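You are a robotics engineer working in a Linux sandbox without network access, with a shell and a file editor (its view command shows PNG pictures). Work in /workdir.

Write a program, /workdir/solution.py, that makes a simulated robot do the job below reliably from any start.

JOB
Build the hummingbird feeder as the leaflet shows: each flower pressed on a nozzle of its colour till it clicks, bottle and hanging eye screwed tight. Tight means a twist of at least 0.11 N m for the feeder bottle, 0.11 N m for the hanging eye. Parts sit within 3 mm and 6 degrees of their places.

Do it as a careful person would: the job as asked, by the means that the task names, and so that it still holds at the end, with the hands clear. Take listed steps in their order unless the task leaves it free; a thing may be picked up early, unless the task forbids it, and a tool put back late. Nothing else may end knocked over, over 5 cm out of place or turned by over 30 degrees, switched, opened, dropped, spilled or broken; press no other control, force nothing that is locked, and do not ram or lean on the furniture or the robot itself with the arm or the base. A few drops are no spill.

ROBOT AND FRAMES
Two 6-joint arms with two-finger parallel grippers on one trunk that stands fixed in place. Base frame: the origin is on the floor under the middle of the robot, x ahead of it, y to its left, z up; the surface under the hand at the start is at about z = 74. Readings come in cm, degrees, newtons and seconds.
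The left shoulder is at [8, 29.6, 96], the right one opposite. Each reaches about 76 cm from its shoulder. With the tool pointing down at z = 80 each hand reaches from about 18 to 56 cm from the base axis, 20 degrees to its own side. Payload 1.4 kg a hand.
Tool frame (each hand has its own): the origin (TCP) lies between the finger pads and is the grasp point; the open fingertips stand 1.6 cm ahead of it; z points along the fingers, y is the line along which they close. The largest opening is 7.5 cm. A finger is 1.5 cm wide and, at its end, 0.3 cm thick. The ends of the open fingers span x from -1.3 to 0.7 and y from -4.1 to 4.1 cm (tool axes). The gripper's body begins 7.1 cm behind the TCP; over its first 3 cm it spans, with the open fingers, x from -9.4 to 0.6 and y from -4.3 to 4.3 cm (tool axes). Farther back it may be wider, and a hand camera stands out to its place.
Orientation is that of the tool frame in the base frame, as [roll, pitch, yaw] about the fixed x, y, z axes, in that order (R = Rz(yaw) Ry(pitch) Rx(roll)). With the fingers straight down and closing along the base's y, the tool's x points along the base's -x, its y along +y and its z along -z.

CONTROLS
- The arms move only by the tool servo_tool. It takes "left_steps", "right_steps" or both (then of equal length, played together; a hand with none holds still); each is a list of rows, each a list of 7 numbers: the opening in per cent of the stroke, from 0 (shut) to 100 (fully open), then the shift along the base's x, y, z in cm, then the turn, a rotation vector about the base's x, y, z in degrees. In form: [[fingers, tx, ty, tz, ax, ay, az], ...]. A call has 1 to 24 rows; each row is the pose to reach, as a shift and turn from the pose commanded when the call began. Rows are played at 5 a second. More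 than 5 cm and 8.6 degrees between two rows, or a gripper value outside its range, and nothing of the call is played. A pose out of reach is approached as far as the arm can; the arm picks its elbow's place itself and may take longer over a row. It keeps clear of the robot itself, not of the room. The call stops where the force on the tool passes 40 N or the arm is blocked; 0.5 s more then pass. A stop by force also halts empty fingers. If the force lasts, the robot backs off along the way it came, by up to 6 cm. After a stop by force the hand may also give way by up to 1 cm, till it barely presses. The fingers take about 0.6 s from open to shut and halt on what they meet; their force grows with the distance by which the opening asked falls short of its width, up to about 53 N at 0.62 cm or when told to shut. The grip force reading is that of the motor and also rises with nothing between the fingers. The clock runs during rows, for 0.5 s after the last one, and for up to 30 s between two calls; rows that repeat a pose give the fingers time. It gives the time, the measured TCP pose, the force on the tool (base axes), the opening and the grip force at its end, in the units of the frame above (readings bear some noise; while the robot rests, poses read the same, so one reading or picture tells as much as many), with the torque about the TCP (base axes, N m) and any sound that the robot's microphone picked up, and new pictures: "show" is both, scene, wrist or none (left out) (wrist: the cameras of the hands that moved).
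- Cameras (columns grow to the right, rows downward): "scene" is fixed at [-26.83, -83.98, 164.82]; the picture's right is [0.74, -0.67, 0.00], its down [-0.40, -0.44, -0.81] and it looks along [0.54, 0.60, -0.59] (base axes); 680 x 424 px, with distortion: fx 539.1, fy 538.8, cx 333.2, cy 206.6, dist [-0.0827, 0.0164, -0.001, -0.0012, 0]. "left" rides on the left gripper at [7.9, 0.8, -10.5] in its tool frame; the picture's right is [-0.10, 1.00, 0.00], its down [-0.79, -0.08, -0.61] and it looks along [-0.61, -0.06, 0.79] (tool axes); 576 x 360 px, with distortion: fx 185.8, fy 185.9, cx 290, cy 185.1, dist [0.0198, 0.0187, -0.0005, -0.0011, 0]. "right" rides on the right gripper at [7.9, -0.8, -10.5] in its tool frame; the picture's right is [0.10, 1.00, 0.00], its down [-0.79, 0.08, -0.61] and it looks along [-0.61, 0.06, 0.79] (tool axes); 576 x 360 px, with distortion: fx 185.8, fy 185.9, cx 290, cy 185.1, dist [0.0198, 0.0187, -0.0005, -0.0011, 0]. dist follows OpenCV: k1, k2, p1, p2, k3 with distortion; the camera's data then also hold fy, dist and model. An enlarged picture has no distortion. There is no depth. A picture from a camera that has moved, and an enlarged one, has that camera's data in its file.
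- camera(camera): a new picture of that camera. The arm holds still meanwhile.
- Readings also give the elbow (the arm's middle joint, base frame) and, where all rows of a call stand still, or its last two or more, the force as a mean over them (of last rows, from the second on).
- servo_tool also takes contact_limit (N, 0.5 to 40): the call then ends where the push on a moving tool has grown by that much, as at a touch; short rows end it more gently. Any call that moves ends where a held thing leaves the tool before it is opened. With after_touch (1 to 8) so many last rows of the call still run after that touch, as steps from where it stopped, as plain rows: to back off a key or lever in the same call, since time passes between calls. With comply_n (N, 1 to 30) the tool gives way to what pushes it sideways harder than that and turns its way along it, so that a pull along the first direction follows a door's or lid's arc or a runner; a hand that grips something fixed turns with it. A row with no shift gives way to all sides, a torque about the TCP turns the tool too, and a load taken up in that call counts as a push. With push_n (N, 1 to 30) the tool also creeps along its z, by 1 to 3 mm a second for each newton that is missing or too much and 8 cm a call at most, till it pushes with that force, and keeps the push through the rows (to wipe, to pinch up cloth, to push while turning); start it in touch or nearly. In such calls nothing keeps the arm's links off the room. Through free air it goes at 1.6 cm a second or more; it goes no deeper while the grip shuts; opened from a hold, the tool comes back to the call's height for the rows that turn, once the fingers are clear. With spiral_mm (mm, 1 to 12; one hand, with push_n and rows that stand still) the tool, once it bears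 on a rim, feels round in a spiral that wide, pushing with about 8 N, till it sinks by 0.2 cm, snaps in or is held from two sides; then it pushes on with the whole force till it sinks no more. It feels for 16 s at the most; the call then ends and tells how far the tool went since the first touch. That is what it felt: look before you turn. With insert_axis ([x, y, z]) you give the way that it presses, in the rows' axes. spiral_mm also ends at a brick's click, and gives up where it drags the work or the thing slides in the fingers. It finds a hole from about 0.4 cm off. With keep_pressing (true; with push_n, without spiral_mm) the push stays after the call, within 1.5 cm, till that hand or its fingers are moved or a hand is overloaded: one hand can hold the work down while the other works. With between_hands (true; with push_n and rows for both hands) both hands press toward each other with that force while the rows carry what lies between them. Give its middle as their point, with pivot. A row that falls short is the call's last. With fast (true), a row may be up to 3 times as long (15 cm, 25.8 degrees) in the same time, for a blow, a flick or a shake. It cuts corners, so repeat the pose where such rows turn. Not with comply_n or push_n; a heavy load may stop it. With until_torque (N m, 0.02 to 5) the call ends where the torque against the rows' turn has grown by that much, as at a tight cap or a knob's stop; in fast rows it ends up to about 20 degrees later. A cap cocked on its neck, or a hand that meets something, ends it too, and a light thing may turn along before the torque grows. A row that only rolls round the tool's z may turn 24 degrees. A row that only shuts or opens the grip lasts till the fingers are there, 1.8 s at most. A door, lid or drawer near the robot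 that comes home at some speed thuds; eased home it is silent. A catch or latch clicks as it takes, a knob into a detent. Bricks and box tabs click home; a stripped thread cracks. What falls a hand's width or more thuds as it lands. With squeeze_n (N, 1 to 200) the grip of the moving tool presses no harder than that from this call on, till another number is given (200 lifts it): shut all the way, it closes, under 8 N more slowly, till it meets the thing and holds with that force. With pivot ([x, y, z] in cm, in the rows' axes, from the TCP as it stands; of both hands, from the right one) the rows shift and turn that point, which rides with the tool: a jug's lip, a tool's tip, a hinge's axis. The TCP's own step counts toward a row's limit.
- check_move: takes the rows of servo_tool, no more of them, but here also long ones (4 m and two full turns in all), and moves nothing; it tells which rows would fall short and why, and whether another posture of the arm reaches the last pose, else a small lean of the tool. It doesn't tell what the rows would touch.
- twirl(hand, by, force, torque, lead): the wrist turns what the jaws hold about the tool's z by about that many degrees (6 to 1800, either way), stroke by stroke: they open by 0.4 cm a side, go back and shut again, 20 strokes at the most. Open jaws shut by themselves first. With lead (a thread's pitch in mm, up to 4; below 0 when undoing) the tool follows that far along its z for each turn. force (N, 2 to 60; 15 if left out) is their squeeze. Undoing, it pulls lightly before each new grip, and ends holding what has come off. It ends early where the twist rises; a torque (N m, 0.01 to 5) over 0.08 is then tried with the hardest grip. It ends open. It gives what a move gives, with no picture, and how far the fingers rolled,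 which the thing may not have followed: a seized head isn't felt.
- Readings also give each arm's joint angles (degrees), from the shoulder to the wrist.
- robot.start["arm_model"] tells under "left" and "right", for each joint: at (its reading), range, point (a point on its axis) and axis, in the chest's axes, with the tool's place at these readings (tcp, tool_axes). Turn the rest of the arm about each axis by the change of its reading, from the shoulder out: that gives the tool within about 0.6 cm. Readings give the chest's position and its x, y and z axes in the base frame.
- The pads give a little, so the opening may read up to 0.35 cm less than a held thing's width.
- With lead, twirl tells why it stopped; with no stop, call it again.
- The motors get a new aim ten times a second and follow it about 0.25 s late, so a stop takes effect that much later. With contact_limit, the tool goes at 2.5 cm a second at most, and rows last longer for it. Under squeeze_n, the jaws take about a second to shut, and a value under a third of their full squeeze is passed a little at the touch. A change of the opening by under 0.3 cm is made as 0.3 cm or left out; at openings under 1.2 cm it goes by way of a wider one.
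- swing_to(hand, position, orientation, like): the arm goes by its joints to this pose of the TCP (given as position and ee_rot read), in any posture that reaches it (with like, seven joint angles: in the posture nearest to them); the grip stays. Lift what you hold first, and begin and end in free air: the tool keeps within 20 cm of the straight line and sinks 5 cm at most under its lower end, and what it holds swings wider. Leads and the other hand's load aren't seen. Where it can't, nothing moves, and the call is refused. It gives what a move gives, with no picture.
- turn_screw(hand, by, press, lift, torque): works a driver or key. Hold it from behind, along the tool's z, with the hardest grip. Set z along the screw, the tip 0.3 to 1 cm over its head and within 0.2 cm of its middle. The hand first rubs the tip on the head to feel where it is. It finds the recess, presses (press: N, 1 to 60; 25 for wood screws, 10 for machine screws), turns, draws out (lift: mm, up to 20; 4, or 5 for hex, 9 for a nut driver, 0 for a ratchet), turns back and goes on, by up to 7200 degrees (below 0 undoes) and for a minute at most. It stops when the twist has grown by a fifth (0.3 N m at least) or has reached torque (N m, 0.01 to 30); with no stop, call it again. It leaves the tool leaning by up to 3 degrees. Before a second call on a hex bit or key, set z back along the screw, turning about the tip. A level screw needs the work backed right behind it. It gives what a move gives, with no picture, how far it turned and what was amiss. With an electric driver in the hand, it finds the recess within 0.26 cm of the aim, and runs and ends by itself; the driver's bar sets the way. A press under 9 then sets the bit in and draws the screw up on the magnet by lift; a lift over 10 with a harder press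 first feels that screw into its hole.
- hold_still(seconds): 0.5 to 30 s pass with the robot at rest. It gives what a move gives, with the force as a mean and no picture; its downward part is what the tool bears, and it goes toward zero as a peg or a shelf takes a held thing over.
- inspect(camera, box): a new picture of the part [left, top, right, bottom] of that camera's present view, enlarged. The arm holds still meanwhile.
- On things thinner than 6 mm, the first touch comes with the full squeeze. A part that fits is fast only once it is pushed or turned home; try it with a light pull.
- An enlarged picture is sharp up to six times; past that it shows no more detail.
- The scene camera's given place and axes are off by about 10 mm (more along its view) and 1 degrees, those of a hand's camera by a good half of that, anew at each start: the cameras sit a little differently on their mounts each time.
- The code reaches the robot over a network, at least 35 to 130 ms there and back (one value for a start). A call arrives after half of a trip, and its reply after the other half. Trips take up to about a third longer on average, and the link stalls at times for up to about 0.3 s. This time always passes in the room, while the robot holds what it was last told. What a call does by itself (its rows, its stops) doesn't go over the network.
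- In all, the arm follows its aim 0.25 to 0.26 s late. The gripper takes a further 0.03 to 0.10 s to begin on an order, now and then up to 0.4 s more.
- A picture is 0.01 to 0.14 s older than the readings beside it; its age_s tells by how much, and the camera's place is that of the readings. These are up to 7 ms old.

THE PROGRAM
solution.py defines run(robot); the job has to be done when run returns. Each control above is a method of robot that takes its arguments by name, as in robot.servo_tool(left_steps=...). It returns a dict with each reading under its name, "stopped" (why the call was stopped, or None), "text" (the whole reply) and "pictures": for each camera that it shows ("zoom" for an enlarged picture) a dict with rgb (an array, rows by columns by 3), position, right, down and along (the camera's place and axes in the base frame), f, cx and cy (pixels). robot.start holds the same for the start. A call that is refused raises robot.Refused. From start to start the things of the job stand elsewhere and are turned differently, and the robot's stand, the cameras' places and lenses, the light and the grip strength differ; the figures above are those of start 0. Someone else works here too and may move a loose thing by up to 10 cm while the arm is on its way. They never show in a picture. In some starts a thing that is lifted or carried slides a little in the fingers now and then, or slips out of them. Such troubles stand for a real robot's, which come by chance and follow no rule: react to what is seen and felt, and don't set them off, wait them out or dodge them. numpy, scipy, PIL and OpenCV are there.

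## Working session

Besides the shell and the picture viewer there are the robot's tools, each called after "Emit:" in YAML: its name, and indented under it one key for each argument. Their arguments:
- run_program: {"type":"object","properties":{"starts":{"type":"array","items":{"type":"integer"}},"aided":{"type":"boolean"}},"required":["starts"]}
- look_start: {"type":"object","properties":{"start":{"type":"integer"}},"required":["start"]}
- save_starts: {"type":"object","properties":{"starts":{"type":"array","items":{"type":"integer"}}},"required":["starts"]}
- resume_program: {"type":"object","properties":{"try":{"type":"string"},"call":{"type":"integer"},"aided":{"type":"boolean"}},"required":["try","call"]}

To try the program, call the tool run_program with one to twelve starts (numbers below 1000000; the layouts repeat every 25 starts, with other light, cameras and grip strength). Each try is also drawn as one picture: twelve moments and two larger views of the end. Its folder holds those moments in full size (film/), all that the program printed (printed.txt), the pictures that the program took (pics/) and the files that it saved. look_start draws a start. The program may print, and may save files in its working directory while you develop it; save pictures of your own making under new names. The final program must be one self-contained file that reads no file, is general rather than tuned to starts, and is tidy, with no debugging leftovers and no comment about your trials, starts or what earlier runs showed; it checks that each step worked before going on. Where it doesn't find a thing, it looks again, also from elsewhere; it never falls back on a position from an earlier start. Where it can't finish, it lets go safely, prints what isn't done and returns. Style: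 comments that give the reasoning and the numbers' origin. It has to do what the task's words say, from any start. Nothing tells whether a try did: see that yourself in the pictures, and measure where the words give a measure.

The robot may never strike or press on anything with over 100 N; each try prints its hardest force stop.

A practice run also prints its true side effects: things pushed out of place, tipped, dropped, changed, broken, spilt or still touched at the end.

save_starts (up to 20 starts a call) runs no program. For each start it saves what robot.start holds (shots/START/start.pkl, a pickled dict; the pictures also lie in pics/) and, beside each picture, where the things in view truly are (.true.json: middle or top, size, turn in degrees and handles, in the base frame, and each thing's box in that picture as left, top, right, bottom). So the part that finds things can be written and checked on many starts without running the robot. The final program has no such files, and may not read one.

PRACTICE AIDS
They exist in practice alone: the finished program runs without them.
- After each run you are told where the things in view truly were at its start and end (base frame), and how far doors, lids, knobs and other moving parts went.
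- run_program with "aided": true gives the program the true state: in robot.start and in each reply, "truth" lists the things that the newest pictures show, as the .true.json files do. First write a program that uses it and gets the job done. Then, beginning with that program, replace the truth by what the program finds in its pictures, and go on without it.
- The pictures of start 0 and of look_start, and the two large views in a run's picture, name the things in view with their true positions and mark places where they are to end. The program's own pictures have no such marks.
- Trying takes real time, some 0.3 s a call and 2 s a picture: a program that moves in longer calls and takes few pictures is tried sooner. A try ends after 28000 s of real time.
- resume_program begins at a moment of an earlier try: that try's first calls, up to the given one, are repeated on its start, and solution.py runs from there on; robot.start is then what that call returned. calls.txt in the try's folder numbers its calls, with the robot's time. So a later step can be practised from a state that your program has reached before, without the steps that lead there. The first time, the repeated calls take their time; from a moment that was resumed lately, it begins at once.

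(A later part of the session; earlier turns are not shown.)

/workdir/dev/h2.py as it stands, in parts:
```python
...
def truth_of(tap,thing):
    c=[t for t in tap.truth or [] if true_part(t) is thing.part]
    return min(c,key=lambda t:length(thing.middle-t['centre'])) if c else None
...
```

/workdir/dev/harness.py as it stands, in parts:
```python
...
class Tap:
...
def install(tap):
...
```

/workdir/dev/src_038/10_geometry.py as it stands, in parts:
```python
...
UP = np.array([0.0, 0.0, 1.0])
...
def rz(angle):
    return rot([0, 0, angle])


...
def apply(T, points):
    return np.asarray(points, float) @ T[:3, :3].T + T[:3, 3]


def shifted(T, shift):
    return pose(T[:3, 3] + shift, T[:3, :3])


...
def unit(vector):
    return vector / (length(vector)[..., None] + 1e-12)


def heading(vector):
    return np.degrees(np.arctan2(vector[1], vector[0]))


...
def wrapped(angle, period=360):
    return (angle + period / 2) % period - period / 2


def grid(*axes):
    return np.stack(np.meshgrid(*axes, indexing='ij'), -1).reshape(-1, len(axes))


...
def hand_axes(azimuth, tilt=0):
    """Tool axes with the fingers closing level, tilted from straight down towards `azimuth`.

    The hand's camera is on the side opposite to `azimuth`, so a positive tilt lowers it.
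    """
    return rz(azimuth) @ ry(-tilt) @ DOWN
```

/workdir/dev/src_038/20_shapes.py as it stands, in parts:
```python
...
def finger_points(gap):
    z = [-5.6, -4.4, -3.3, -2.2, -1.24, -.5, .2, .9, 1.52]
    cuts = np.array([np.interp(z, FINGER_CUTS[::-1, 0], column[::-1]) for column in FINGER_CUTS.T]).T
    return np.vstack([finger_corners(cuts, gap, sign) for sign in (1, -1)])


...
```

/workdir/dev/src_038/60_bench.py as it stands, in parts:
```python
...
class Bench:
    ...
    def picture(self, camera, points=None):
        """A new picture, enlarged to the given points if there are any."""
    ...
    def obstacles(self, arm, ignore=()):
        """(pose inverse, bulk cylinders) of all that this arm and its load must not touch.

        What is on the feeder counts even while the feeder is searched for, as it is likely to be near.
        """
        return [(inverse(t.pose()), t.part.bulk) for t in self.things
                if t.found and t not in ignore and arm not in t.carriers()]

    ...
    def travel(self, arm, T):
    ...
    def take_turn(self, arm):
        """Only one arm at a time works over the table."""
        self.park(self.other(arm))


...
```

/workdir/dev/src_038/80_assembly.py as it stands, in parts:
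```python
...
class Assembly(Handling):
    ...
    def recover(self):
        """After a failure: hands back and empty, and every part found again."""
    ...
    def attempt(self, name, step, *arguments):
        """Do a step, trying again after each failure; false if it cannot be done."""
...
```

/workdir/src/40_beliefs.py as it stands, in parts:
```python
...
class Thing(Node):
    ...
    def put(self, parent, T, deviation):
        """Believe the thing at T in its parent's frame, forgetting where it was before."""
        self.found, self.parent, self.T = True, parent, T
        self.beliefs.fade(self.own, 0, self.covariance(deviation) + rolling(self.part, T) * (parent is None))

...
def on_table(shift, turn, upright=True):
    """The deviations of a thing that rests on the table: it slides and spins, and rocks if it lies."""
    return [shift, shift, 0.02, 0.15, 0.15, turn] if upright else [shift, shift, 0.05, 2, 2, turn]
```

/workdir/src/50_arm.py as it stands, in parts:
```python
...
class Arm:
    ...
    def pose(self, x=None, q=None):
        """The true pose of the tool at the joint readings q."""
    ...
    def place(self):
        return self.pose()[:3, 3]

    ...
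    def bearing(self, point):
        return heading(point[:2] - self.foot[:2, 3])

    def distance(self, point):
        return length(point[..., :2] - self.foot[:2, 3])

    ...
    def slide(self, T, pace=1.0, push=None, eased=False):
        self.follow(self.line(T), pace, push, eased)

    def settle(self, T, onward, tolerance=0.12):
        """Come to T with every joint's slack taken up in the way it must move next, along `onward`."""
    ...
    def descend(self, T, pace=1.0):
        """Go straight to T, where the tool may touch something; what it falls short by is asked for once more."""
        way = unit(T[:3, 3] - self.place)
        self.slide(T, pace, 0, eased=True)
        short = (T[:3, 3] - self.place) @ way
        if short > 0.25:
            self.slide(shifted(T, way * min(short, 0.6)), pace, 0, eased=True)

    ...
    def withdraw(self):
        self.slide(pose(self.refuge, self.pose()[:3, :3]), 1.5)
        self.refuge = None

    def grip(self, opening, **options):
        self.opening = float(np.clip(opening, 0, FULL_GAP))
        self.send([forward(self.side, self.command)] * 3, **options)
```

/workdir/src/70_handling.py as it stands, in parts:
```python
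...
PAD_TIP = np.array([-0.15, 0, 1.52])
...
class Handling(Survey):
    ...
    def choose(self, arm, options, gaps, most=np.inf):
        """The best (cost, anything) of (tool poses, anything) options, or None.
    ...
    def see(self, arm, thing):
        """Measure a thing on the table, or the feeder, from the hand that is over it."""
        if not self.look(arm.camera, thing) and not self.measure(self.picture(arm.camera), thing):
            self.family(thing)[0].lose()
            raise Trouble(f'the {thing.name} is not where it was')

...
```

Emit:
run_program:
  starts: [175,182,202,207]
  aided: true

```text
start 175: the program ran to its end; ended at 124 s after 86 calls; force stops 0; side effects: none; picture: runs/042_start175/film.png
truly, at the start (base frame, cm): feeder basin middle [38.7, 4.9, 76.7], turned 156.0 degrees; feeder cover middle [63.2, 15.6, 74.9], turned -13.0 degrees; rain hood middle [45.3, -20.0, 75.7], turned -130.0 degrees; ant cup middle [36.1, -39.9, 75.0], turned -93.0 degrees; yellow feeder flower middle [45.0, 56.8, 75.0], turned -57.0 degrees; white feeder flower middle [45.2, 45.6, 75.0], turned -168.0 degrees; yellow feeder flower middle [38.5, 47.5, 75.0], turned 39.0 degrees; white feeder flower middle [44.2, 38.9, 75.0], turned -29.0 degrees; yellow feeder flower middle [58.6, 44.0, 75.0], turned 159.0 degrees; white feeder flower middle [76.9, 33.6, 75.0], turned -88.0 degrees; feeder bottle middle [64.3, -22.4, 76.8], turned 136.0 degrees; hanging eye middle [59.1, -10.8, 74.9], turned -77.0 degrees
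truly, at the end (base frame, cm): feeder basin middle [38.7, 4.9, 76.7], turned 156.0 degrees; feeder cover middle [63.2, 15.6, 74.9], turned -13.0 degrees; rain hood middle [45.3, -20.0, 75.7], turned -130.0 degrees; ant cup middle [36.1, -39.9, 75.0], turned -93.0 degrees; yellow feeder flower middle [45.0, 56.8, 75.0], turned -57.0 degrees; white feeder flower middle [45.2, 45.6, 75.0], turned -168.0 degrees; yellow feeder flower middle [38.5, 47.5, 75.0], turned 39.0 degrees; white feeder flower middle [43.4, 38.4, 75.0], turned -30.0 degrees; yellow feeder flower middle [48.2, 41.2, 75.0], turned 163.0 degrees; white feeder flower middle [77.8, 33.6, 75.0], turned -88.0 degrees; feeder bottle middle [64.3, -22.4, 76.8], turned 136.0 degrees; hanging eye middle [59.1, -10.8, 74.9], turned -77.0 degrees; corner post middle [40.3, -84.4, 80.3], turned 0.0 degrees; clay plant pot middle [87.0, 52.0, 81.0], turned -90.0 degrees; corner post middle [45.5, -84.4, 80.3], turned -90.0 degrees
T True [48.2, 41.2, 75.0] t0 y163.0
stat {'route': [13.0, 0.0], 'servo_tool': [36.0, 107.0], 'inspect': [39.0, 62.0], 'fit': [665.0, 29.0], 'camera': [11.0, 15.0]} real 221

start 182: the program ran to its end; ended at 196 s after 122 calls; force stops 0; side effects: none; picture: runs/042_start182/film.png
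truly, at the start (base frame, cm): feeder basin middle [46.3, -11.7, 76.7], turned 175.0 degrees; feeder cover middle [39.0, 10.6, 74.9], turned -145.0 degrees; rain hood middle [68.1, -31.3, 75.7], turned 6.0 degrees; ant cup middle [52.1, -49.5, 75.0], turned 6.0 degrees; yellow feeder flower middle [58.2, 17.6, 75.0], turned 16.0 degrees; white feeder flower middle [53.0, 4.3, 75.0], turned -59.0 degrees; yellow feeder flower middle [66.0, -3.7, 75.0], turned 115.0 degrees; white feeder flower middle [50.4, 25.5, 75.0], turned 174.0 degrees; yellow feeder flower middle [71.7, 1.5, 75.0], turned 171.0 degrees; white feeder flower middle [49.1, 33.1, 75.0], turned -163.0 degrees; feeder bottle middle [45.6, -37.8, 76.8], turned -160.0 degrees; hanging eye middle [65.6, -20.0, 74.9], turned -110.0 degrees
truly, at the end (base frame, cm): feeder basin middle [46.3, -11.7, 76.7], turned 175.0 degrees; feeder cover middle [39.0, 10.6, 74.9], turned -145.0 degrees; rain hood middle [68.1, -31.3, 75.7], turned 6.0 degrees; ant cup middle [52.1, -49.5, 75.0], turned 6.0 degrees; yellow feeder flower middle [47.5, 20.2, 75.0], turned 18.0 degrees; white feeder flower middle [42.7, 0.4, 75.0], turned -59.0 degrees; yellow feeder flower middle [63.1, -14.4, 75.0], turned 116.0 degrees; white feeder flower middle [50.4, 25.5, 75.0], turned 174.0 degrees; yellow feeder flower middle [61.7, 6.1, 75.0], turned 170.0 degrees; white feeder flower middle [49.1, 33.1, 75.0], turned -163.0 degrees; feeder bottle middle [45.6, -37.8, 76.8], turned -160.0 degrees; hanging eye middle [65.6, -20.0, 74.9], turned -110.0 degrees
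T True [47.5, 20.2, 75.0] t0 y18.0
stat {'route': [15.0, 1.0], 'servo_tool': [70.0, 224.0], 'inspect': [42.0, 48.0], 'fit': [213.0, 12.0], 'camera': [10.0, 11.0]} real 302

start 202: the program ran to its end; ended at 136 s after 87 calls; force stops 0; side effects: none; picture: runs/042_start202/film.png
truly, at the start (base frame, cm): feeder basin middle [43.0, -6.8, 76.7], turned 4.0 degrees; feeder cover middle [41.7, 10.9, 74.9], turned 177.0 degrees; rain hood middle [74.2, -31.1, 75.7], turned 179.0 degrees; ant cup middle [38.2, -21.2, 75.0], turned -99.0 degrees; yellow feeder flower middle [50.8, 22.7, 75.0], turned 18.0 degrees; white feeder flower middle [68.2, 5.8, 75.0], turned -26.0 degrees; yellow feeder flower middle [54.4, 28.6, 75.0], turned -79.0 degrees; white feeder flower middle [73.0, 27.0, 75.0], turned 163.0 degrees; yellow feeder flower middle [75.5, 4.5, 75.0], turned -94.0 degrees; white feeder flower middle [42.0, 30.0, 75.0], turned -72.0 degrees; feeder bottle middle [55.7, -24.4, 76.8], turned -29.0 degrees; hanging eye middle [58.9, -5.2, 74.9], turned 68.0 degrees; table football ball middle [55.7, -38.2, 76.3], turned 45.0 degrees; small wooden dish middle [55.7, -38.7, 75.4], turned -124.0 degrees
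truly, at the end (base frame, cm): feeder basin middle [43.0, -6.8, 76.7], turned 4.0 degrees; feeder cover middle [41.7, 10.9, 74.9], turned 177.0 degrees; rain hood middle [74.2, -31.1, 75.7], turned 179.0 degrees; ant cup middle [38.2, -21.2, 75.0], turned -99.0 degrees; yellow feeder flower middle [50.8, 22.7, 75.0], turned 18.0 degrees; white feeder flower middle [57.6, 10.0, 75.0], turned -26.0 degrees; yellow feeder flower middle [54.3, 28.6, 75.0], turned -79.0 degrees; white feeder flower middle [62.0, 27.7, 75.0], turned 161.0 degrees; yellow feeder flower middle [76.5, 4.3, 75.0], turned -89.0 degrees; white feeder flower middle [42.0, 30.0, 75.0], turned -72.0 degrees; feeder bottle middle [55.7, -24.4, 76.8], turned -29.0 degrees; hanging eye middle [58.9, -5.2, 74.9], turned 68.0 degrees; clay plant pot middle [92.0, 42.0, 81.0], turned -90.0 degrees; leaflet middle [90.2, 1.4, 87.3], turned -90.0 degrees
T True [62.0, 27.7, 75.0] t0 y161.0
stat {'route': [12.0, 1.0], 'servo_tool': [46.0, 140.0], 'inspect': [31.0, 40.0], 'fit': [285.0, 14.0], 'camera': [10.0, 14.0]} real 214

start 207: the program ran to its end; ended at 234 s after 163 calls; force stops 0; side effects: none; picture: runs/042_start207/film.png
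truly, at the start (base frame, cm): feeder basin middle [46.3, -11.7, 76.7], turned 175.0 degrees; feeder cover middle [39.0, 10.6, 74.9], turned -145.0 degrees; rain hood middle [68.1, -31.3, 75.7], turned 6.0 degrees; ant cup middle [52.1, -49.5, 75.0], turned 6.0 degrees; yellow feeder flower middle [58.2, 17.6, 75.0], turned 16.0 degrees; white feeder flower middle [53.0, 4.3, 75.0], turned -59.0 degrees; yellow feeder flower middle [66.0, -3.7, 75.0], turned 115.0 degrees; white feeder flower middle [50.4, 25.5, 75.0], turned 174.0 degrees; yellow feeder flower middle [71.7, 1.5, 75.0], turned 171.0 degrees; white feeder flower middle [49.1, 33.1, 75.0], turned -163.0 degrees; feeder bottle middle [45.6, -37.8, 76.8], turned -160.0 degrees; hanging eye middle [65.6, -20.0, 74.9], turned -110.0 degrees
truly, at the end (base frame, cm): feeder basin middle [46.3, -11.7, 76.7], turned 175.0 degrees; feeder cover middle [39.0, 10.6, 74.9], turned -145.0 degrees; rain hood middle [68.1, -31.3, 75.7], turned 6.0 degrees; ant cup middle [52.1, -49.5, 75.0], turned 6.0 degrees; yellow feeder flower middle [47.5, 20.5, 75.0], turned 16.0 degrees; white feeder flower middle [43.0, 0.4, 75.0], turned -58.0 degrees; yellow feeder flower middle [63.2, -14.3, 75.0], turned 116.0 degrees; white feeder flower middle [50.4, 25.5, 75.0], turned 174.0 degrees; yellow feeder flower middle [61.8, 6.0, 75.0], turned 172.0 degrees; white feeder flower middle [49.1, 33.1, 75.0], turned -163.0 degrees; feeder bottle middle [45.6, -37.8, 76.8], turned -160.0 degrees; hanging eye middle [65.6, -20.0, 74.9], turned -110.0 degrees
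T True [47.5, 20.5, 75.0] t0 y16.0
stat {'route': [21.0, 1.0], 'servo_tool': [80.0, 236.0], 'inspect': [67.0, 82.0], 'fit': [705.0, 30.0], 'camera': [16.0, 20.0]} real 380
```

```bash
cd /workdir; for s in 175 182 202 207; do echo == $s; grep -v "^   route\|^stat\|fetch\|recover" runs/042_start$s/log.txt | cut -c1-170; done
```

```text
== 175
T d69 before [76.9, 33.6, 75.0] t0 y-88.0
  [50] pinch left white flower  
   pre [-0.39  0.04  0.87] [76.9, 33.6, 75.1] t0 y-88.0
   post 0.0 [77.8, 33.6, 75.0] t0 y-88.0
T trouble the fingers missed the petal of the white flower [77.8, 33.6, 75.0] t0 y-88.0
T d53 before [58.6, 44.0, 75.0] t0 y159.0
  [67] pinch left yellow flower  
   pre [-0.33 -0.25  0.76] [58.7, 44.1, 75.1] t0 y160.0
   post 0.62 [58.9, 44.2, 75.2] t8 y162.0
   pre [-0.32 -0.28  0.68] [48.3, 41.4, 75.2] t8 y162.0
   post 1.93 [48.4, 41.4, 75.2] t12 y163.0
T True [48.2, 41.2, 75.0] t0 y163.0
== 182
T d70 before [71.7, 1.5, 75.0] t0 y171.0
  [30] pinch left yellow flower  
   pre [-0.31  0.31  0.71] [71.7, 1.5, 75.0] t0 y171.0
   post 0.72 [71.9, 1.5, 75.3] t14 y171.0
   pre [-0.27  0.26  0.73] [61.9, 6.0, 75.2] t14 y171.0
   post 1.92 [61.7, 6.1, 75.1] t1 y170.0
T True [61.7, 6.1, 75.0] t0 y170.0
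T d65 before [66.0, -3.7, 75.0] t0 y115.0
  [51] pinch right yellow flower  
   pre [-0.35 -0.32  0.72] [66.0, -3.7, 75.0] t0 y115.0
   post 0.69 [66.3, -3.6, 75.3] t9 y116.0
   pre [-0.26 -0.27  0.66] [63.2, -14.2, 75.2] t9 y116.0
   post 1.89 [63.1, -14.4, 75.0] t0 y116.0
T True [63.1, -14.4, 75.0] t0 y116.0
T d53 before [53.0, 4.3, 75.0] t0 y-59.0
  [76] pinch left white flower  
   pre [-0.34  0.06  0.77] [53.0, 4.3, 75.1] t0 y-59.0
   post 0.72 [53.2, 4.3, 75.2] t12 y-58.0
   pre [-0.36  0.02  0.77] [42.8, 0.2, 75.2] t12 y-58.0
   post 1.92 [42.7, 0.4, 75.1] t1 y-59.0
T True [42.7, 0.4, 75.0] t0 y-59.0
T d52 before [58.2, 17.6, 75.0] t0 y16.0
  [100] pinch left yellow flower  
   pre [-0.32  0.16  0.72] [58.2, 17.6, 75.0] t0 y17.0
   post 0.66 [58.4, 17.5, 75.2] t12 y19.0
   pre [-0.25  0.2   0.69] [47.7, 20.1, 75.2] t12 y18.0
   post 1.86 [47.5, 20.2, 75.0] t0 y18.0
T True [47.5, 20.2, 75.0] t0 y18.0
== 202
T d72 before [75.5, 4.5, 75.0] t0 y-94.0
  [30] pinch left yellow flower  
   pre [-0.55  0.01  0.75] [75.5, 4.5, 75.0] t0 y-94.0
   post 0.0 [76.5, 4.3, 75.0] t0 y-89.0
T trouble the fingers missed the petal of the yellow flower [76.5, 4.3, 75.0] t0 y-89.0
T d65 before [67.8, 5.8, 75.0] t0 y-26.0
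  [46] pinch left white flower  
   pre [-0.55  0.27  0.66] [67.8, 5.8, 75.0] t0 y-26.0
   post 0.71 [68.0, 5.7, 75.2] t9 y-26.0
   pre [-0.47  0.29  0.51] [57.8, 9.9, 75.2] t8 y-26.0
   post 1.91 [57.6, 10.0, 75.0] t0 y-26.0
T True [57.6, 10.0, 75.0] t0 y-26.0
T d65 before [73.0, 27.0, 75.0] t0 y163.0
  [67] pinch left white flower  
   pre [-0.37  0.15  0.67] [73.0, 27.0, 75.0] t0 y163.0
   post 0.63 [73.2, 27.0, 75.2] t12 y162.0
   pre [-0.32  0.14  0.68] [62.3, 27.6, 75.2] t12 y162.0
   post 1.91 [62.0, 27.7, 75.0] t0 y161.0
T True [62.0, 27.7, 75.0] t0 y161.0
== 207
survey: the right camera does not show its fingers
T d70 before [71.7, 1.5, 75.0] t0 y171.0
  [73] pinch left yellow flower  
   pre [-0.32  0.08  0.61] [71.7, 1.5, 75.0] t0 y171.0
   post 0.7 [71.9, 1.4, 75.2] t10 y172.0
   pre [-0.27  0.03  0.58] [62.0, 5.9, 75.2] t10 y172.0
   post 1.93 [61.8, 6.0, 75.0] t0 y172.0
T True [61.8, 6.0, 75.0] t0 y172.0
T d64 before [66.0, -3.7, 75.0] t0 y115.0
  [93] pinch right yellow flower  
   pre [-0.26 -0.33  0.81] [66.1, -3.6, 75.0] t0 y115.0
   post 0.63 [66.4, -3.5, 75.2] t13 y116.0
   pre [-0.21 -0.29  0.78] [63.3, -14.1, 75.2] t11 y116.0
   post 1.93 [63.2, -14.3, 75.0] t0 y116.0
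T True [63.2, -14.3, 75.0] t0 y116.0
T d53 before [53.0, 4.3, 75.0] t0 y-59.0
  [119] pinch left white flower  
   pre [-0.37  0.12  0.75] [53.1, 4.3, 75.0] t0 y-59.0
   post 0.63 [53.4, 4.2, 75.2] t9 y-59.0
   pre [-0.35  0.11  0.85] [43.2, 0.3, 75.2] t10 y-59.0
   post 1.93 [43.0, 0.4, 75.0] t0 y-58.0
T True [43.0, 0.4, 75.0] t0 y-58.0
T d52 before [58.1, 17.8, 75.0] t0 y16.0
  [143] pinch left yellow flower  
   pre [-0.3   0.27  0.66] [58.1, 17.8, 75.0] t0 y16.0
   post 0.8 [58.2, 17.7, 75.2] t10 y17.0
   pre [-0.28  0.2   0.61] [47.7, 20.4, 75.2] t10 y17.0
   post 1.89 [47.5, 20.5, 75.0] t0 y16.0
T True [47.5, 20.5, 75.0] t0 y16.0
```

```bash
cd /workdir; ls runs/042_start175/ov runs/042_start202/ov | tr '\n' ' '; dev/pm 3 576 042_start175:58,60,62 042_start202:38,40,42 042_start182:38,40,42
```

```text
runs/042_start175/ov: 0003.jpg 0004.jpg 0005.jpg 0006.jpg 0007.jpg 0008.jpg 0011.jpg 0013.jpg 0014.jpg 0016.jpg 0018.jpg 0022.jpg 0024.jpg 0025.jpg 0027.jpg 0029.jpg 0031.jpg 0032.jpg 0033.jpg 0034.jpg 0035.jpg 0036.jpg 0037.jpg 0038.jpg 0039.jpg 0040.jpg 0041.jpg 0043.jpg 0044.jpg 0045.jpg 0046.jpg 0047.jpg 0048.jpg 0049.jpg 0052.jpg 0055.jpg 0058.jpg 0060.jpg 0062.jpg 0066.jpg 0069.jpg 0071.jpg 0074.jpg 0076.jpg 0078.jpg 0082.jpg 0084.jpg 0086.jpg  runs/042_start202/ov: 0003.jpg 0004.jpg 0005.jpg 0006.jpg 0007.jpg 0008.jpg 0011.jpg 0013.jpg 0014.jpg 0016.jpg 0018.jpg 0022.jpg 0024.jpg 0025.jpg 0027.jpg 0029.jpg 0032.jpg 0034.jpg 0037.jpg 0039.jpg 0041.jpg 0045.jpg 0049.jpg 0051.jpg 0054.jpg 0056.jpg 0058.jpg 0062.jpg 0064.jpg 0066.jpg 0070.jpg 0072.jpg 0075.jpg 0077.jpg 0079.jpg 0083.jpg 0085.jpg 0087.jpg none 042_start202 38
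none 042_start202 40
none 042_start202 42
```

```bash
cd /workdir; dev/pm 3 576 042_start175:58,60,62 042_start202:37,39,41 042_start182:38,40,42
```

```text
(no output)
```

View /workdir/pics/a.png

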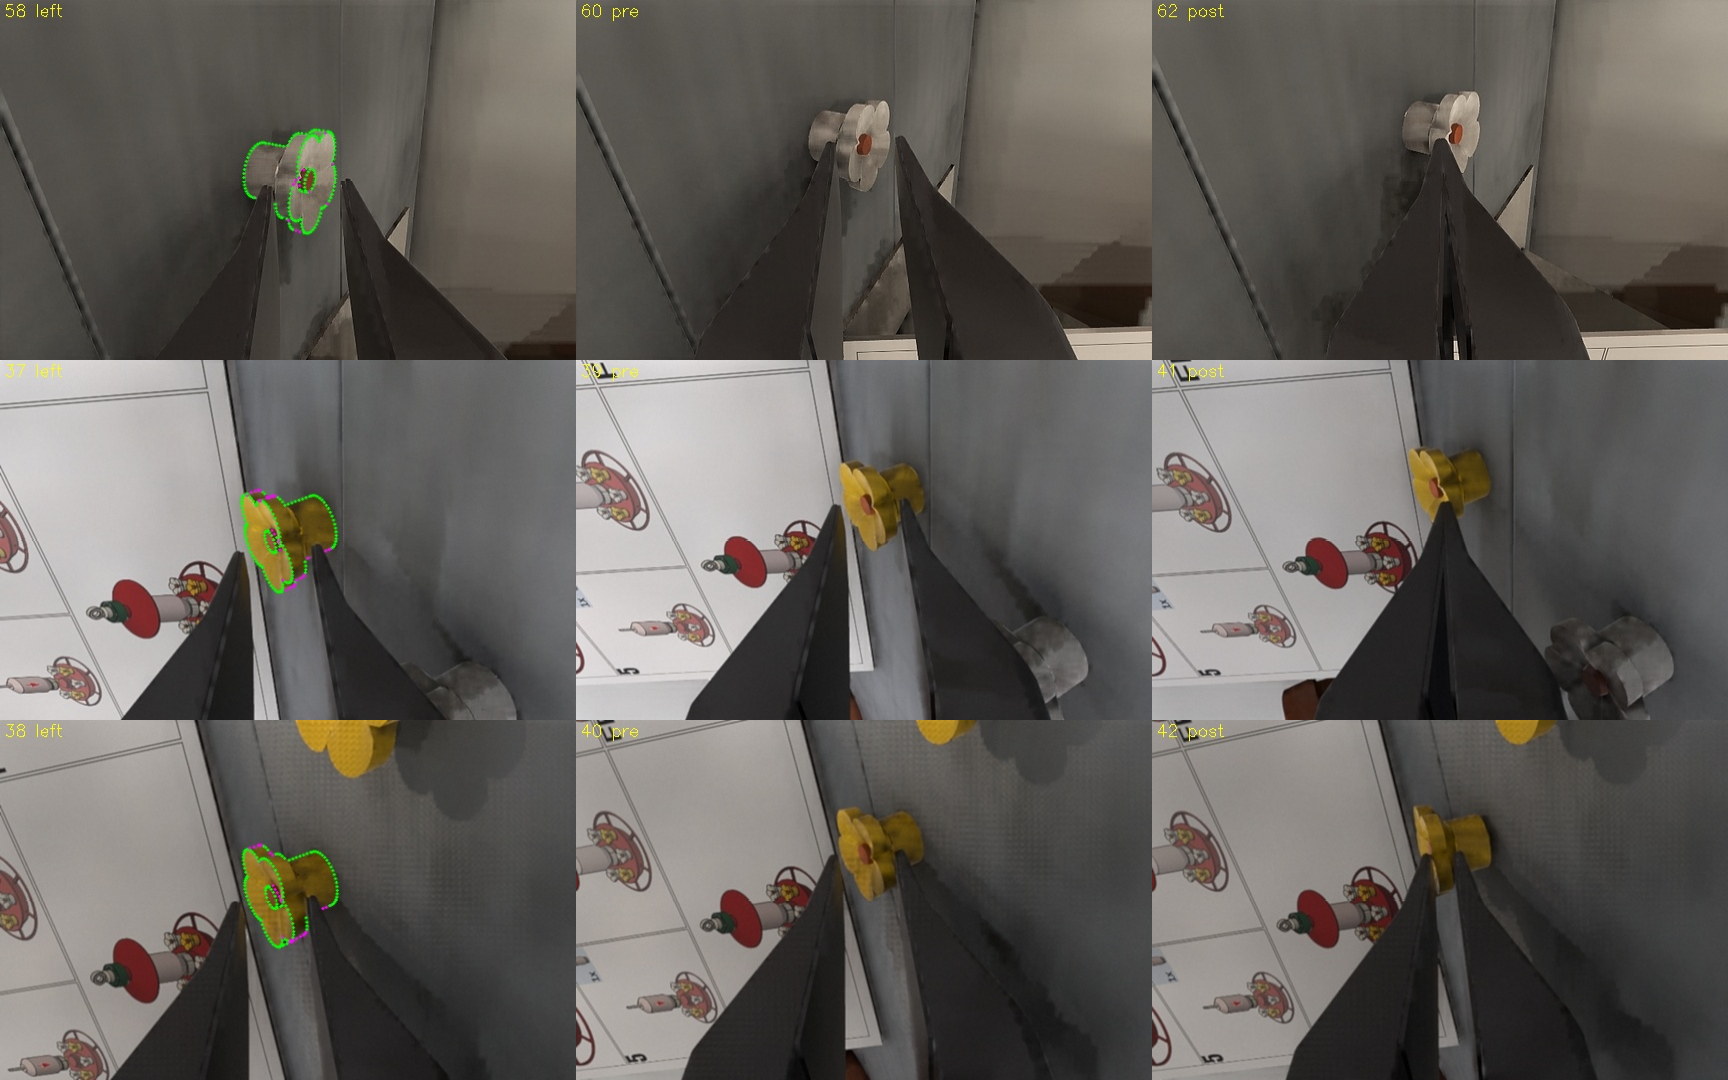

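```bash
cd /workdir; cat > dev/n4.py <<'EOF'
def experiment(robot):
    tap=Tap(robot); install(tap); VERBOSE[0]=False; TRACE[0]=False
    job=Assembly(tap); job.attempt('survey',job.survey)
    rng=np.random.default_rng(int(abs(tap.start['right_force'][0]*1000+tap.start['left_position'][0]*100))); arm=job.left
    flower=max(job.flowers,key=lambda t:t.place[0]+t.place[1]*.3); job.take_turn(arm); home=None; n=0
    for it in range(400):
        if n>=36: break
        r,delta,dz,mode,tilt,roll,op=[rng.choice(v) for v in([.25,.5,.75],[0,18,36],[-.3,0,.2],[0,1,2],[60,67],[90,-90],[1.9,1.5])]
        if not flower.found or flower.pose()[2,2]<.9: break
        petals=apply(flower.pose(),1.78*UP); b=arm.bearing(petals)
        sw=min(range(-36,37,3),key=lambda s:abs(abs(wrapped(b+s+180-heading(flower.pose()[:3,0]),72))-delta)+.05*abs(s))
        R=hand_axes(b+sw,tilt)@rz(roll); T=pose(petals+dz*UP-r*unit(R[:,2]*[1,1,0])-R@PAD_TIP,R); back=-2.2*R[:,2]
        home=(flower.place-5*rz(b)[:,0]) if home is None else home
        if not job.choose(arm,[([T,shifted(T,back)],0)],[(finger_points(1.9),job.obstacles(None,[flower]))]): continue
        n+=1; arm.opening=op; planned=flower.middle
        def seen(): job.see(arm,flower); return shifted(T,flower.middle-planned)
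        try:
            job.travel(arm,shifted(T,back+2*UP))
            arm.settle(shifted(seen(),back),-back,.25); arm.refuge=arm.place
            arm.descend(shifted(T,flower.middle-planned+back/4),.5); arm.descend(seen(),.3)
            tip=(arm.place+arm.pose()[:3,:3]@PAD_TIP-apply(flower.pose(),1.78*UP))@rz(b+sw)
            t0=truth_of(tap,flower)
            arm.grip(*[(0,),(.4,),(0,)][mode],squeeze_n=[7,40,40][mode]); g=arm.gap; ff=tap.last['left_finger_force']
            start=arm.pose(); pull=np.clip((home-flower.place)*[1,1,0],-2,2)
            arm.slide(shifted(start,1.2*UP+pull),push=0); job.picture(arm.camera,arm.place+grid([-2,4],[-3,3],[-3,2])); t1=truth_of(tap,flower)
            ok=t1['centre'][2]>75.55
            print(f'T r{r} del{delta} dz{dz} mode{mode} tilt{tilt} op{op} d{arm.distance(planned):.0f} tip{tip} gap{g} f{ff} ok{int(ok)} t{t1["tilt"]} moved{np.subtract(t1["centre"],t0["centre"])}')
            arm.descend(shifted(start,pull-.1*UP),.5)
            flower.put(None,shifted(flower.pose(),(pull if ok else np.subtract(t1['centre'],t0['centre']))*[1,1,0]),on_table(.7,10)); arm.refuge=arm.place+back; arm.grip(1.9); arm.withdraw()
        except Trouble as t:
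            print('trouble',t)
            try: job.recover()
            except Trouble as t: break
EOF
dev/mk n4.py
```

```text
(no output)
```

Emit:
run_program:
  starts: [200,225,232,250]
  aided: true

```text
start 200: the program ran to its end; ended at 532 s after 313 calls; force stops 0; side effects: none; picture: runs/043_start200/film.png
truly, at the start (base frame, cm): feeder basin middle [38.7, 4.9, 76.7], turned 156.0 degrees; feeder cover middle [63.2, 15.6, 74.9], turned -13.0 degrees; rain hood middle [45.3, -20.0, 75.7], turned -130.0 degrees; ant cup middle [36.1, -39.9, 75.0], turned -93.0 degrees; yellow feeder flower middle [45.0, 56.8, 75.0], turned -57.0 degrees; white feeder flower middle [45.2, 45.6, 75.0], turned -168.0 degrees; yellow feeder flower middle [38.5, 47.5, 75.0], turned 39.0 degrees; white feeder flower middle [44.2, 38.9, 75.0], turned -29.0 degrees; yellow feeder flower middle [58.6, 44.0, 75.0], turned 159.0 degrees; white feeder flower middle [76.9, 33.6, 75.0], turned -88.0 degrees; feeder bottle middle [64.3, -22.4, 76.8], turned 136.0 degrees; hanging eye middle [59.1, -10.8, 74.9], turned -77.0 degrees; table football ball middle [64.2, -39.2, 76.3], turned 98.0 degrees; small wooden dish middle [64.6, -39.4, 75.4], turned -71.0 degrees
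truly, at the end (base frame, cm): feeder basin middle [38.7, 4.9, 76.7], turned 156.0 degrees; feeder cover middle [63.2, 15.6, 74.9], turned -13.0 degrees; rain hood middle [45.3, -20.0, 75.7], turned -130.0 degrees; ant cup middle [36.1, -39.9, 75.0], turned -93.0 degrees; yellow feeder flower middle [45.0, 56.8, 75.0], turned -57.0 degrees; white feeder flower middle [45.2, 45.6, 75.0], turned -168.0 degrees; yellow feeder flower middle [38.5, 47.5, 75.0], turned 39.0 degrees; white feeder flower middle [44.2, 38.9, 75.0], turned -29.0 degrees; yellow feeder flower middle [58.6, 44.0, 75.0], turned 159.0 degrees; white feeder flower middle [83.4, 30.5, 75.0], turned 175.0 degrees; feeder bottle middle [64.3, -22.4, 76.8], turned 136.0 degrees; clay plant pot middle [87.0, 52.0, 81.0], turned -90.0 degrees; leaflet middle [84.9, 1.2, 87.3], turned -92.0 degrees; corner post middle [40.3, -84.4, 80.3], turned 0.0 degrees
T r0.75 del18 dz0.2 mode2 tilt67 op1.9 d75 tip[-0.69 -0.13  0.42] gap0.0 f10.1 ok0 t0 moved[0.4 0.  0. ]
stat {'route': [31.0, 2.0], 'servo_tool': [231.0, 597.0], 'inspect': [75.0, 74.0], 'fit': [393.0, 21.0], 'camera': [7.0, 7.0]} real 707

start 225: the program ran to its end; ended at 147 s after 81 calls; force stops 0; side effects: none; picture: runs/043_start225/film.png
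truly, at the start (base frame, cm): feeder basin middle [38.7, 4.9, 76.7], turned 156.0 degrees; feeder cover middle [63.3, 15.6, 74.9], turned -13.0 degrees; rain hood middle [45.3, -20.0, 75.7], turned -130.0 degrees; ant cup middle [36.1, -39.9, 75.0], turned -93.0 degrees; yellow feeder flower middle [45.0, 56.8, 75.0], turned -57.0 degrees; white feeder flower middle [45.2, 45.6, 75.0], turned -168.0 degrees; yellow feeder flower middle [38.6, 47.5, 75.0], turned 39.0 degrees; white feeder flower middle [44.3, 38.8, 75.0], turned -29.0 degrees; yellow feeder flower middle [58.6, 44.0, 75.0], turned 159.0 degrees; white feeder flower middle [76.9, 33.6, 75.0], turned -88.0 degrees; feeder bottle middle [64.3, -22.4, 76.8], turned 136.0 degrees; hanging eye middle [59.1, -10.8, 74.9], turned -77.0 degrees
truly, at the end (base frame, cm): feeder basin middle [38.7, 4.9, 76.7], turned 156.0 degrees; feeder cover middle [63.3, 15.6, 74.9], turned -13.0 degrees; rain hood middle [45.3, -20.0, 75.7], turned -130.0 degrees; ant cup middle [36.1, -39.9, 75.0], turned -93.0 degrees; yellow feeder flower middle [45.0, 56.8, 75.0], turned -57.0 degrees; white feeder flower middle [45.2, 45.6, 75.0], turned -168.0 degrees; yellow feeder flower middle [38.6, 47.5, 75.0], turned 39.0 degrees; white feeder flower middle [44.3, 38.8, 75.0], turned -29.0 degrees; yellow feeder flower middle [58.6, 44.0, 75.0], turned 159.0 degrees; white feeder flower middle [90.1, 32.0, 75.0], turned -39.0 degrees; feeder bottle middle [64.3, -22.4, 76.8], turned 136.0 degrees; hanging eye middle [59.1, -10.8, 74.9], turned -77.0 degrees; clay plant pot middle [87.0, 52.0, 81.0], turned -90.0 degrees; leaflet middle [84.9, 1.2, 87.3], turned -92.0 degrees; corner post middle [40.3, -84.4, 80.3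], turned 0.0 degrees; corner post middle [45.5, -84.4, 80.3], turned -90.0 degrees
T r0.25 del18 dz0.2 mode0 tilt67 op1.9 d70 tip[-0.09 -0.03  0.33] gap0.0 f0.1 ok0 t0 moved[11.1 -1.1 -0.1]
stat {'route': [13.0, 1.0], 'servo_tool': [53.0, 141.0], 'inspect': [22.0, 36.0], 'fit': [397.0, 21.0], 'camera': [6.0, 6.0]} real 209

start 232: the program ran to its end; ended at 124 s after 82 calls; force stops 0; side effects: none; picture: runs/043_start232/film.png
truly, at the start (base frame, cm): feeder basin middle [46.3, -11.7, 76.7], turned 175.0 degrees; feeder cover middle [39.0, 10.6, 74.9], turned -145.0 degrees; rain hood middle [68.1, -31.3, 75.7], turned 6.0 degrees; ant cup middle [52.1, -49.5, 75.0], turned 6.0 degrees; yellow feeder flower middle [58.2, 17.6, 75.0], turned 16.0 degrees; white feeder flower middle [53.0, 4.3, 75.0], turned -59.0 degrees; yellow feeder flower middle [66.0, -3.7, 75.0], turned 115.0 degrees; white feeder flower middle [50.4, 25.5, 75.0], turned 174.0 degrees; yellow feeder flower middle [71.7, 1.5, 75.0], turned 171.0 degrees; white feeder flower middle [49.1, 33.1, 75.0], turned -163.0 degrees; feeder bottle middle [45.6, -37.8, 76.8], turned -160.0 degrees; hanging eye middle [65.6, -20.0, 74.9], turned -110.0 degrees
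truly, at the end (base frame, cm): feeder basin middle [46.3, -11.7, 76.7], turned 175.0 degrees; feeder cover middle [39.0, 10.6, 74.9], turned -145.0 degrees; rain hood middle [68.1, -31.3, 75.7], turned 6.0 degrees; ant cup middle [52.1, -49.5, 75.0], turned 6.0 degrees; yellow feeder flower middle [58.2, 17.6, 75.0], turned 16.0 degrees; white feeder flower middle [53.0, 4.3, 75.0], turned -59.0 degrees; yellow feeder flower middle [66.0, -3.7, 75.0], turned 115.0 degrees; white feeder flower middle [50.4, 25.5, 75.0], turned 174.0 degrees; yellow feeder flower middle [67.8, 3.4, 75.2], turned -161.0 degrees; white feeder flower middle [49.1, 33.1, 75.0], turned -163.0 degrees; feeder bottle middle [45.6, -37.8, 76.8], turned -160.0 degrees; hanging eye middle [65.6, -20.0, 74.9], turned -110.0 degrees; leaflet middle [88.2, -4.4, 87.3], turned -94.0 degrees; clay plant pot middle [92.0, 32.0, 81.0], turned -90.0 degrees
trouble the yellow flower is not where it was
stat {'route': [14.0, 0.0], 'servo_tool': [51.0, 138.0], 'inspect': [22.0, 26.0], 'fit': [266.0, 12.0], 'camera': [9.0, 8.0]} real 189

start 250: the program ran to its end; ended at 143 s after 76 calls; force stops 0; side effects: none; picture: runs/043_start250/film.png
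truly, at the start (base frame, cm): feeder basin middle [38.7, 4.9, 76.7], turned 156.0 degrees; feeder cover middle [63.3, 15.6, 74.9], turned -13.0 degrees; rain hood middle [45.3, -20.0, 75.7], turned -130.0 degrees; ant cup middle [36.1, -39.9, 75.0], turned -93.0 degrees; yellow feeder flower middle [45.0, 56.8, 75.0], turned -57.0 degrees; white feeder flower middle [45.2, 45.6, 75.0], turned -168.0 degrees; yellow feeder flower middle [38.6, 47.5, 75.0], turned 39.0 degrees; white feeder flower middle [44.3, 38.8, 75.0], turned -29.0 degrees; yellow feeder flower middle [58.6, 44.0, 75.0], turned 159.0 degrees; white feeder flower middle [76.9, 33.6, 75.0], turned -88.0 degrees; feeder bottle middle [64.3, -22.4, 76.8], turned 136.0 degrees; hanging eye middle [59.1, -10.8, 74.9], turned -77.0 degrees
truly, at the end (base frame, cm): feeder basin middle [38.7, 4.9, 76.7], turned 156.0 degrees; feeder cover middle [63.3, 15.6, 74.9], turned -13.0 degrees; rain hood middle [45.3, -20.0, 75.7], turned -130.0 degrees; ant cup middle [36.1, -39.9, 75.0], turned -93.0 degrees; yellow feeder flower middle [45.0, 56.8, 75.0], turned -57.0 degrees; white feeder flower middle [45.2, 45.6, 75.0], turned -168.0 degrees; yellow feeder flower middle [38.6, 47.5, 75.0], turned 39.0 degrees; white feeder flower middle [44.3, 38.8, 75.0], turned -29.0 degrees; yellow feeder flower middle [58.6, 44.0, 75.0], turned 159.0 degrees; white feeder flower middle [72.3, 41.6, 75.2], turned -36.0 degrees; feeder bottle middle [64.3, -22.4, 76.8], turned 136.0 degrees; clay plant pot middle [87.0, 52.0, 81.0], turned -90.0 degrees; leaflet middle [84.9, 1.2, 87.3], turned -92.0 degrees; corner post middle [40.3, -84.4, 80.3], turned 0.0 degrees
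trouble the white flower is not where it was
stat {'route': [14.0, 1.0], 'servo_tool': [40.0, 128.0], 'inspect': [25.0, 47.0], 'fit': [683.0, 34.0], 'camera': [11.0, 11.0]} real 226
```

```bash
cd /workdir; cat runs/043_*/log.txt | grep -c "^T "; cat runs/043_*/log.txt | grep "^T .*ok0\|^trouble\|^survey\|Error" | cut -c1-150; python3 - <<'EOF'
import glob,re,collections
C=collections.defaultdict(lambda:[0,0])
for f in glob.glob('/workdir/runs/043_*/log.txt'):
    for l in open(f):
        if l.startswith('T '):
            ok='ok1' in l
            for w in l.split()[1:7]: C[w][0]+=ok; C[w][1]+=1
print(sorted(C.items()))
EOF
```

```text
30
T r0.5 del18 dz0.2 mode0 tilt67 op1.5 d69 tip[-0.45 -0.05  0.15] gap0.0 f9.8 ok0 t0 moved[ 1.  -0.4  0. ]
T r0.75 del18 dz0.0 mode2 tilt60 op1.9 d64 tip[-0.76 -0.03  0.07] gap0.0 f11.7 ok0 t0 moved[1.7 0.  0. ]
T r0.5 del0 dz0.2 mode0 tilt67 op1.5 d64 tip[-0.54 -0.    0.2 ] gap0.0 f27.7 ok0 t0 moved[0.9 0.2 0. ]
T r0.75 del0 dz0.2 mode0 tilt67 op1.5 d64 tip[-0.76 -0.06  0.31] gap0.0 f0.1 ok0 t0 moved[ 0.5  0.3 -0.1]
T r0.5 del18 dz0.2 mode0 tilt67 op1.5 d65 tip[-0.57 -0.13  0.25] gap0.0 f10.0 ok0 t0 moved[ 1.  -0.6 -0.1]
T r0.75 del18 dz0.0 mode2 tilt60 op1.5 d64 tip[-0.74  0.05  0.06] gap0.0 f40.6 ok0 t0 moved[ 0.6 -0.2  0. ]
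trouble the left hand was stopped: stopped in row 2 (left hand): the held thing left the tool; the commanded pose is now the measured one
T r0.5 del36 dz0.2 mode1 tilt67 op1.5 d74 tip[-0.46 -0.01  0.25] gap0.39 f0.1 ok0 t0 moved[ 0.7  0.  -0.1]
T r0.75 del18 dz0.2 mode2 tilt67 op1.9 d75 tip[-0.69 -0.13  0.42] gap0.0 f10.1 ok0 t0 moved[0.4 0.  0. ]
T r0.75 del18 dz0.2 mode2 tilt60 op1.5 d70 tip[-0.92 -0.14  0.09] gap0.0 f41.1 ok0 t0 moved[0.9 0.  0. ]
T r0.5 del18 dz0.2 mode2 tilt67 op1.9 d70 tip[-0.49 -0.03  0.14] gap0.0 f5.9 ok0 t0 moved[ 1.9 -1.1  0. ]
T r0.25 del18 dz0.2 mode0 tilt67 op1.9 d70 tip[-0.09 -0.03  0.33] gap0.0 f0.1 ok0 t0 moved[11.1 -1.1 -0.1]
trouble the left hand was stopped: stopped in row 5 (left hand): the held thing left the tool; the commanded pose is now the measured one
trouble the yellow flower is not where it was
trouble the white flower is not where it was
T r0.25 del36 dz0.0 mode0 tilt60 op1.5 d65 tip[-0.2  -0.04  0.09] gap0.0 f5.2 ok0 t67 moved[0.  1.  0.2]
trouble the white flower is not where it was
[('del0', [5, 7]), ('del18', [7, 15]), ('del36', [6, 8]), ('dz-0.3', [6, 6]), ('dz0.0', [11, 14]), ('dz0.2', [1, 10]), ('mode0', [7, 13]), ('mode1', [7, 8]), ('mode2', [4, 9]), ('op1.5', [8, 16]), ('op1.9', [10, 14]), ('r0.25', [7, 9]), ('r0.5', [9, 14]), ('r0.75', [2, 7]), ('tilt60', [6, 10]), ('tilt67', [12, 20])]
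```

```bash
cd /workdir; ls; wc -l src/*.py; ls dev; cat dev/mk
```

```text
dev
pics
runs
shots
solution.py
src
start0
   171 src/10_geometry.py
   208 src/20_shapes.py
   206 src/30_vision.py
    85 src/35_search.py
   130 src/40_beliefs.py
   224 src/50_arm.py
   238 src/60_bench.py
   120 src/65_survey.py
   408 src/70_handling.py
   376 src/80_assembly.py
  2166 total
a1.py
a2.py
a3.py
a4.py
a5.py
a6.py
a7.py
a8.py
a9.py
al
b1.py
b2.py
b3.py
b4.py
cal.pkl
cand.pkl
canda.pkl
candb.pkl
core.py
d2.py
d3.py
dims.py
e1.py
e2.py
e3.py
e4.py
e5.py
ed.py
f1.py
g1.py
g2.py
h2.py
harness.py
k0.py
kfit.py
kin.py
l1.py
l2.py
l3.py
lay.py
lg
lib0.py
m1.py
m2.py
m3.py
mk
mont.py
mounts.pkl
n1.py
n2.py
n3.py
n4.py
off.py
off2.py
ov
p1.py
p2.py
plot.py
pm
q1.py
q2.py
q3.py
rec.py
rp.py
s1.py
s10.py
s11.py
s2.py
s3.py
s4.py
s5.py
s6.py
s7.py
s8.py
s9.py
shapes0.py
sm
src_030
src_038
t1.py
t2.py
tb
views.pkl
vis0.py
vis1.py
x1.py
x10.py
x11.py
x12.py
x13.py
x2.py
x3.py
x4.py
x5.py
x6.py
x7.py
x8.py
x9.py
xa.pkl
xb.pkl
xl.py
#!/bin/bash
cd /workdir; cat src/*.py dev/harness.py dev/h2.py dev/$1 > solution.py; python3 -m pyflakes solution.py 2>/dev/null | grep -v "redefinition" ; python3 -c "import ast;ast.parse(open('solution.py').read())"
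```

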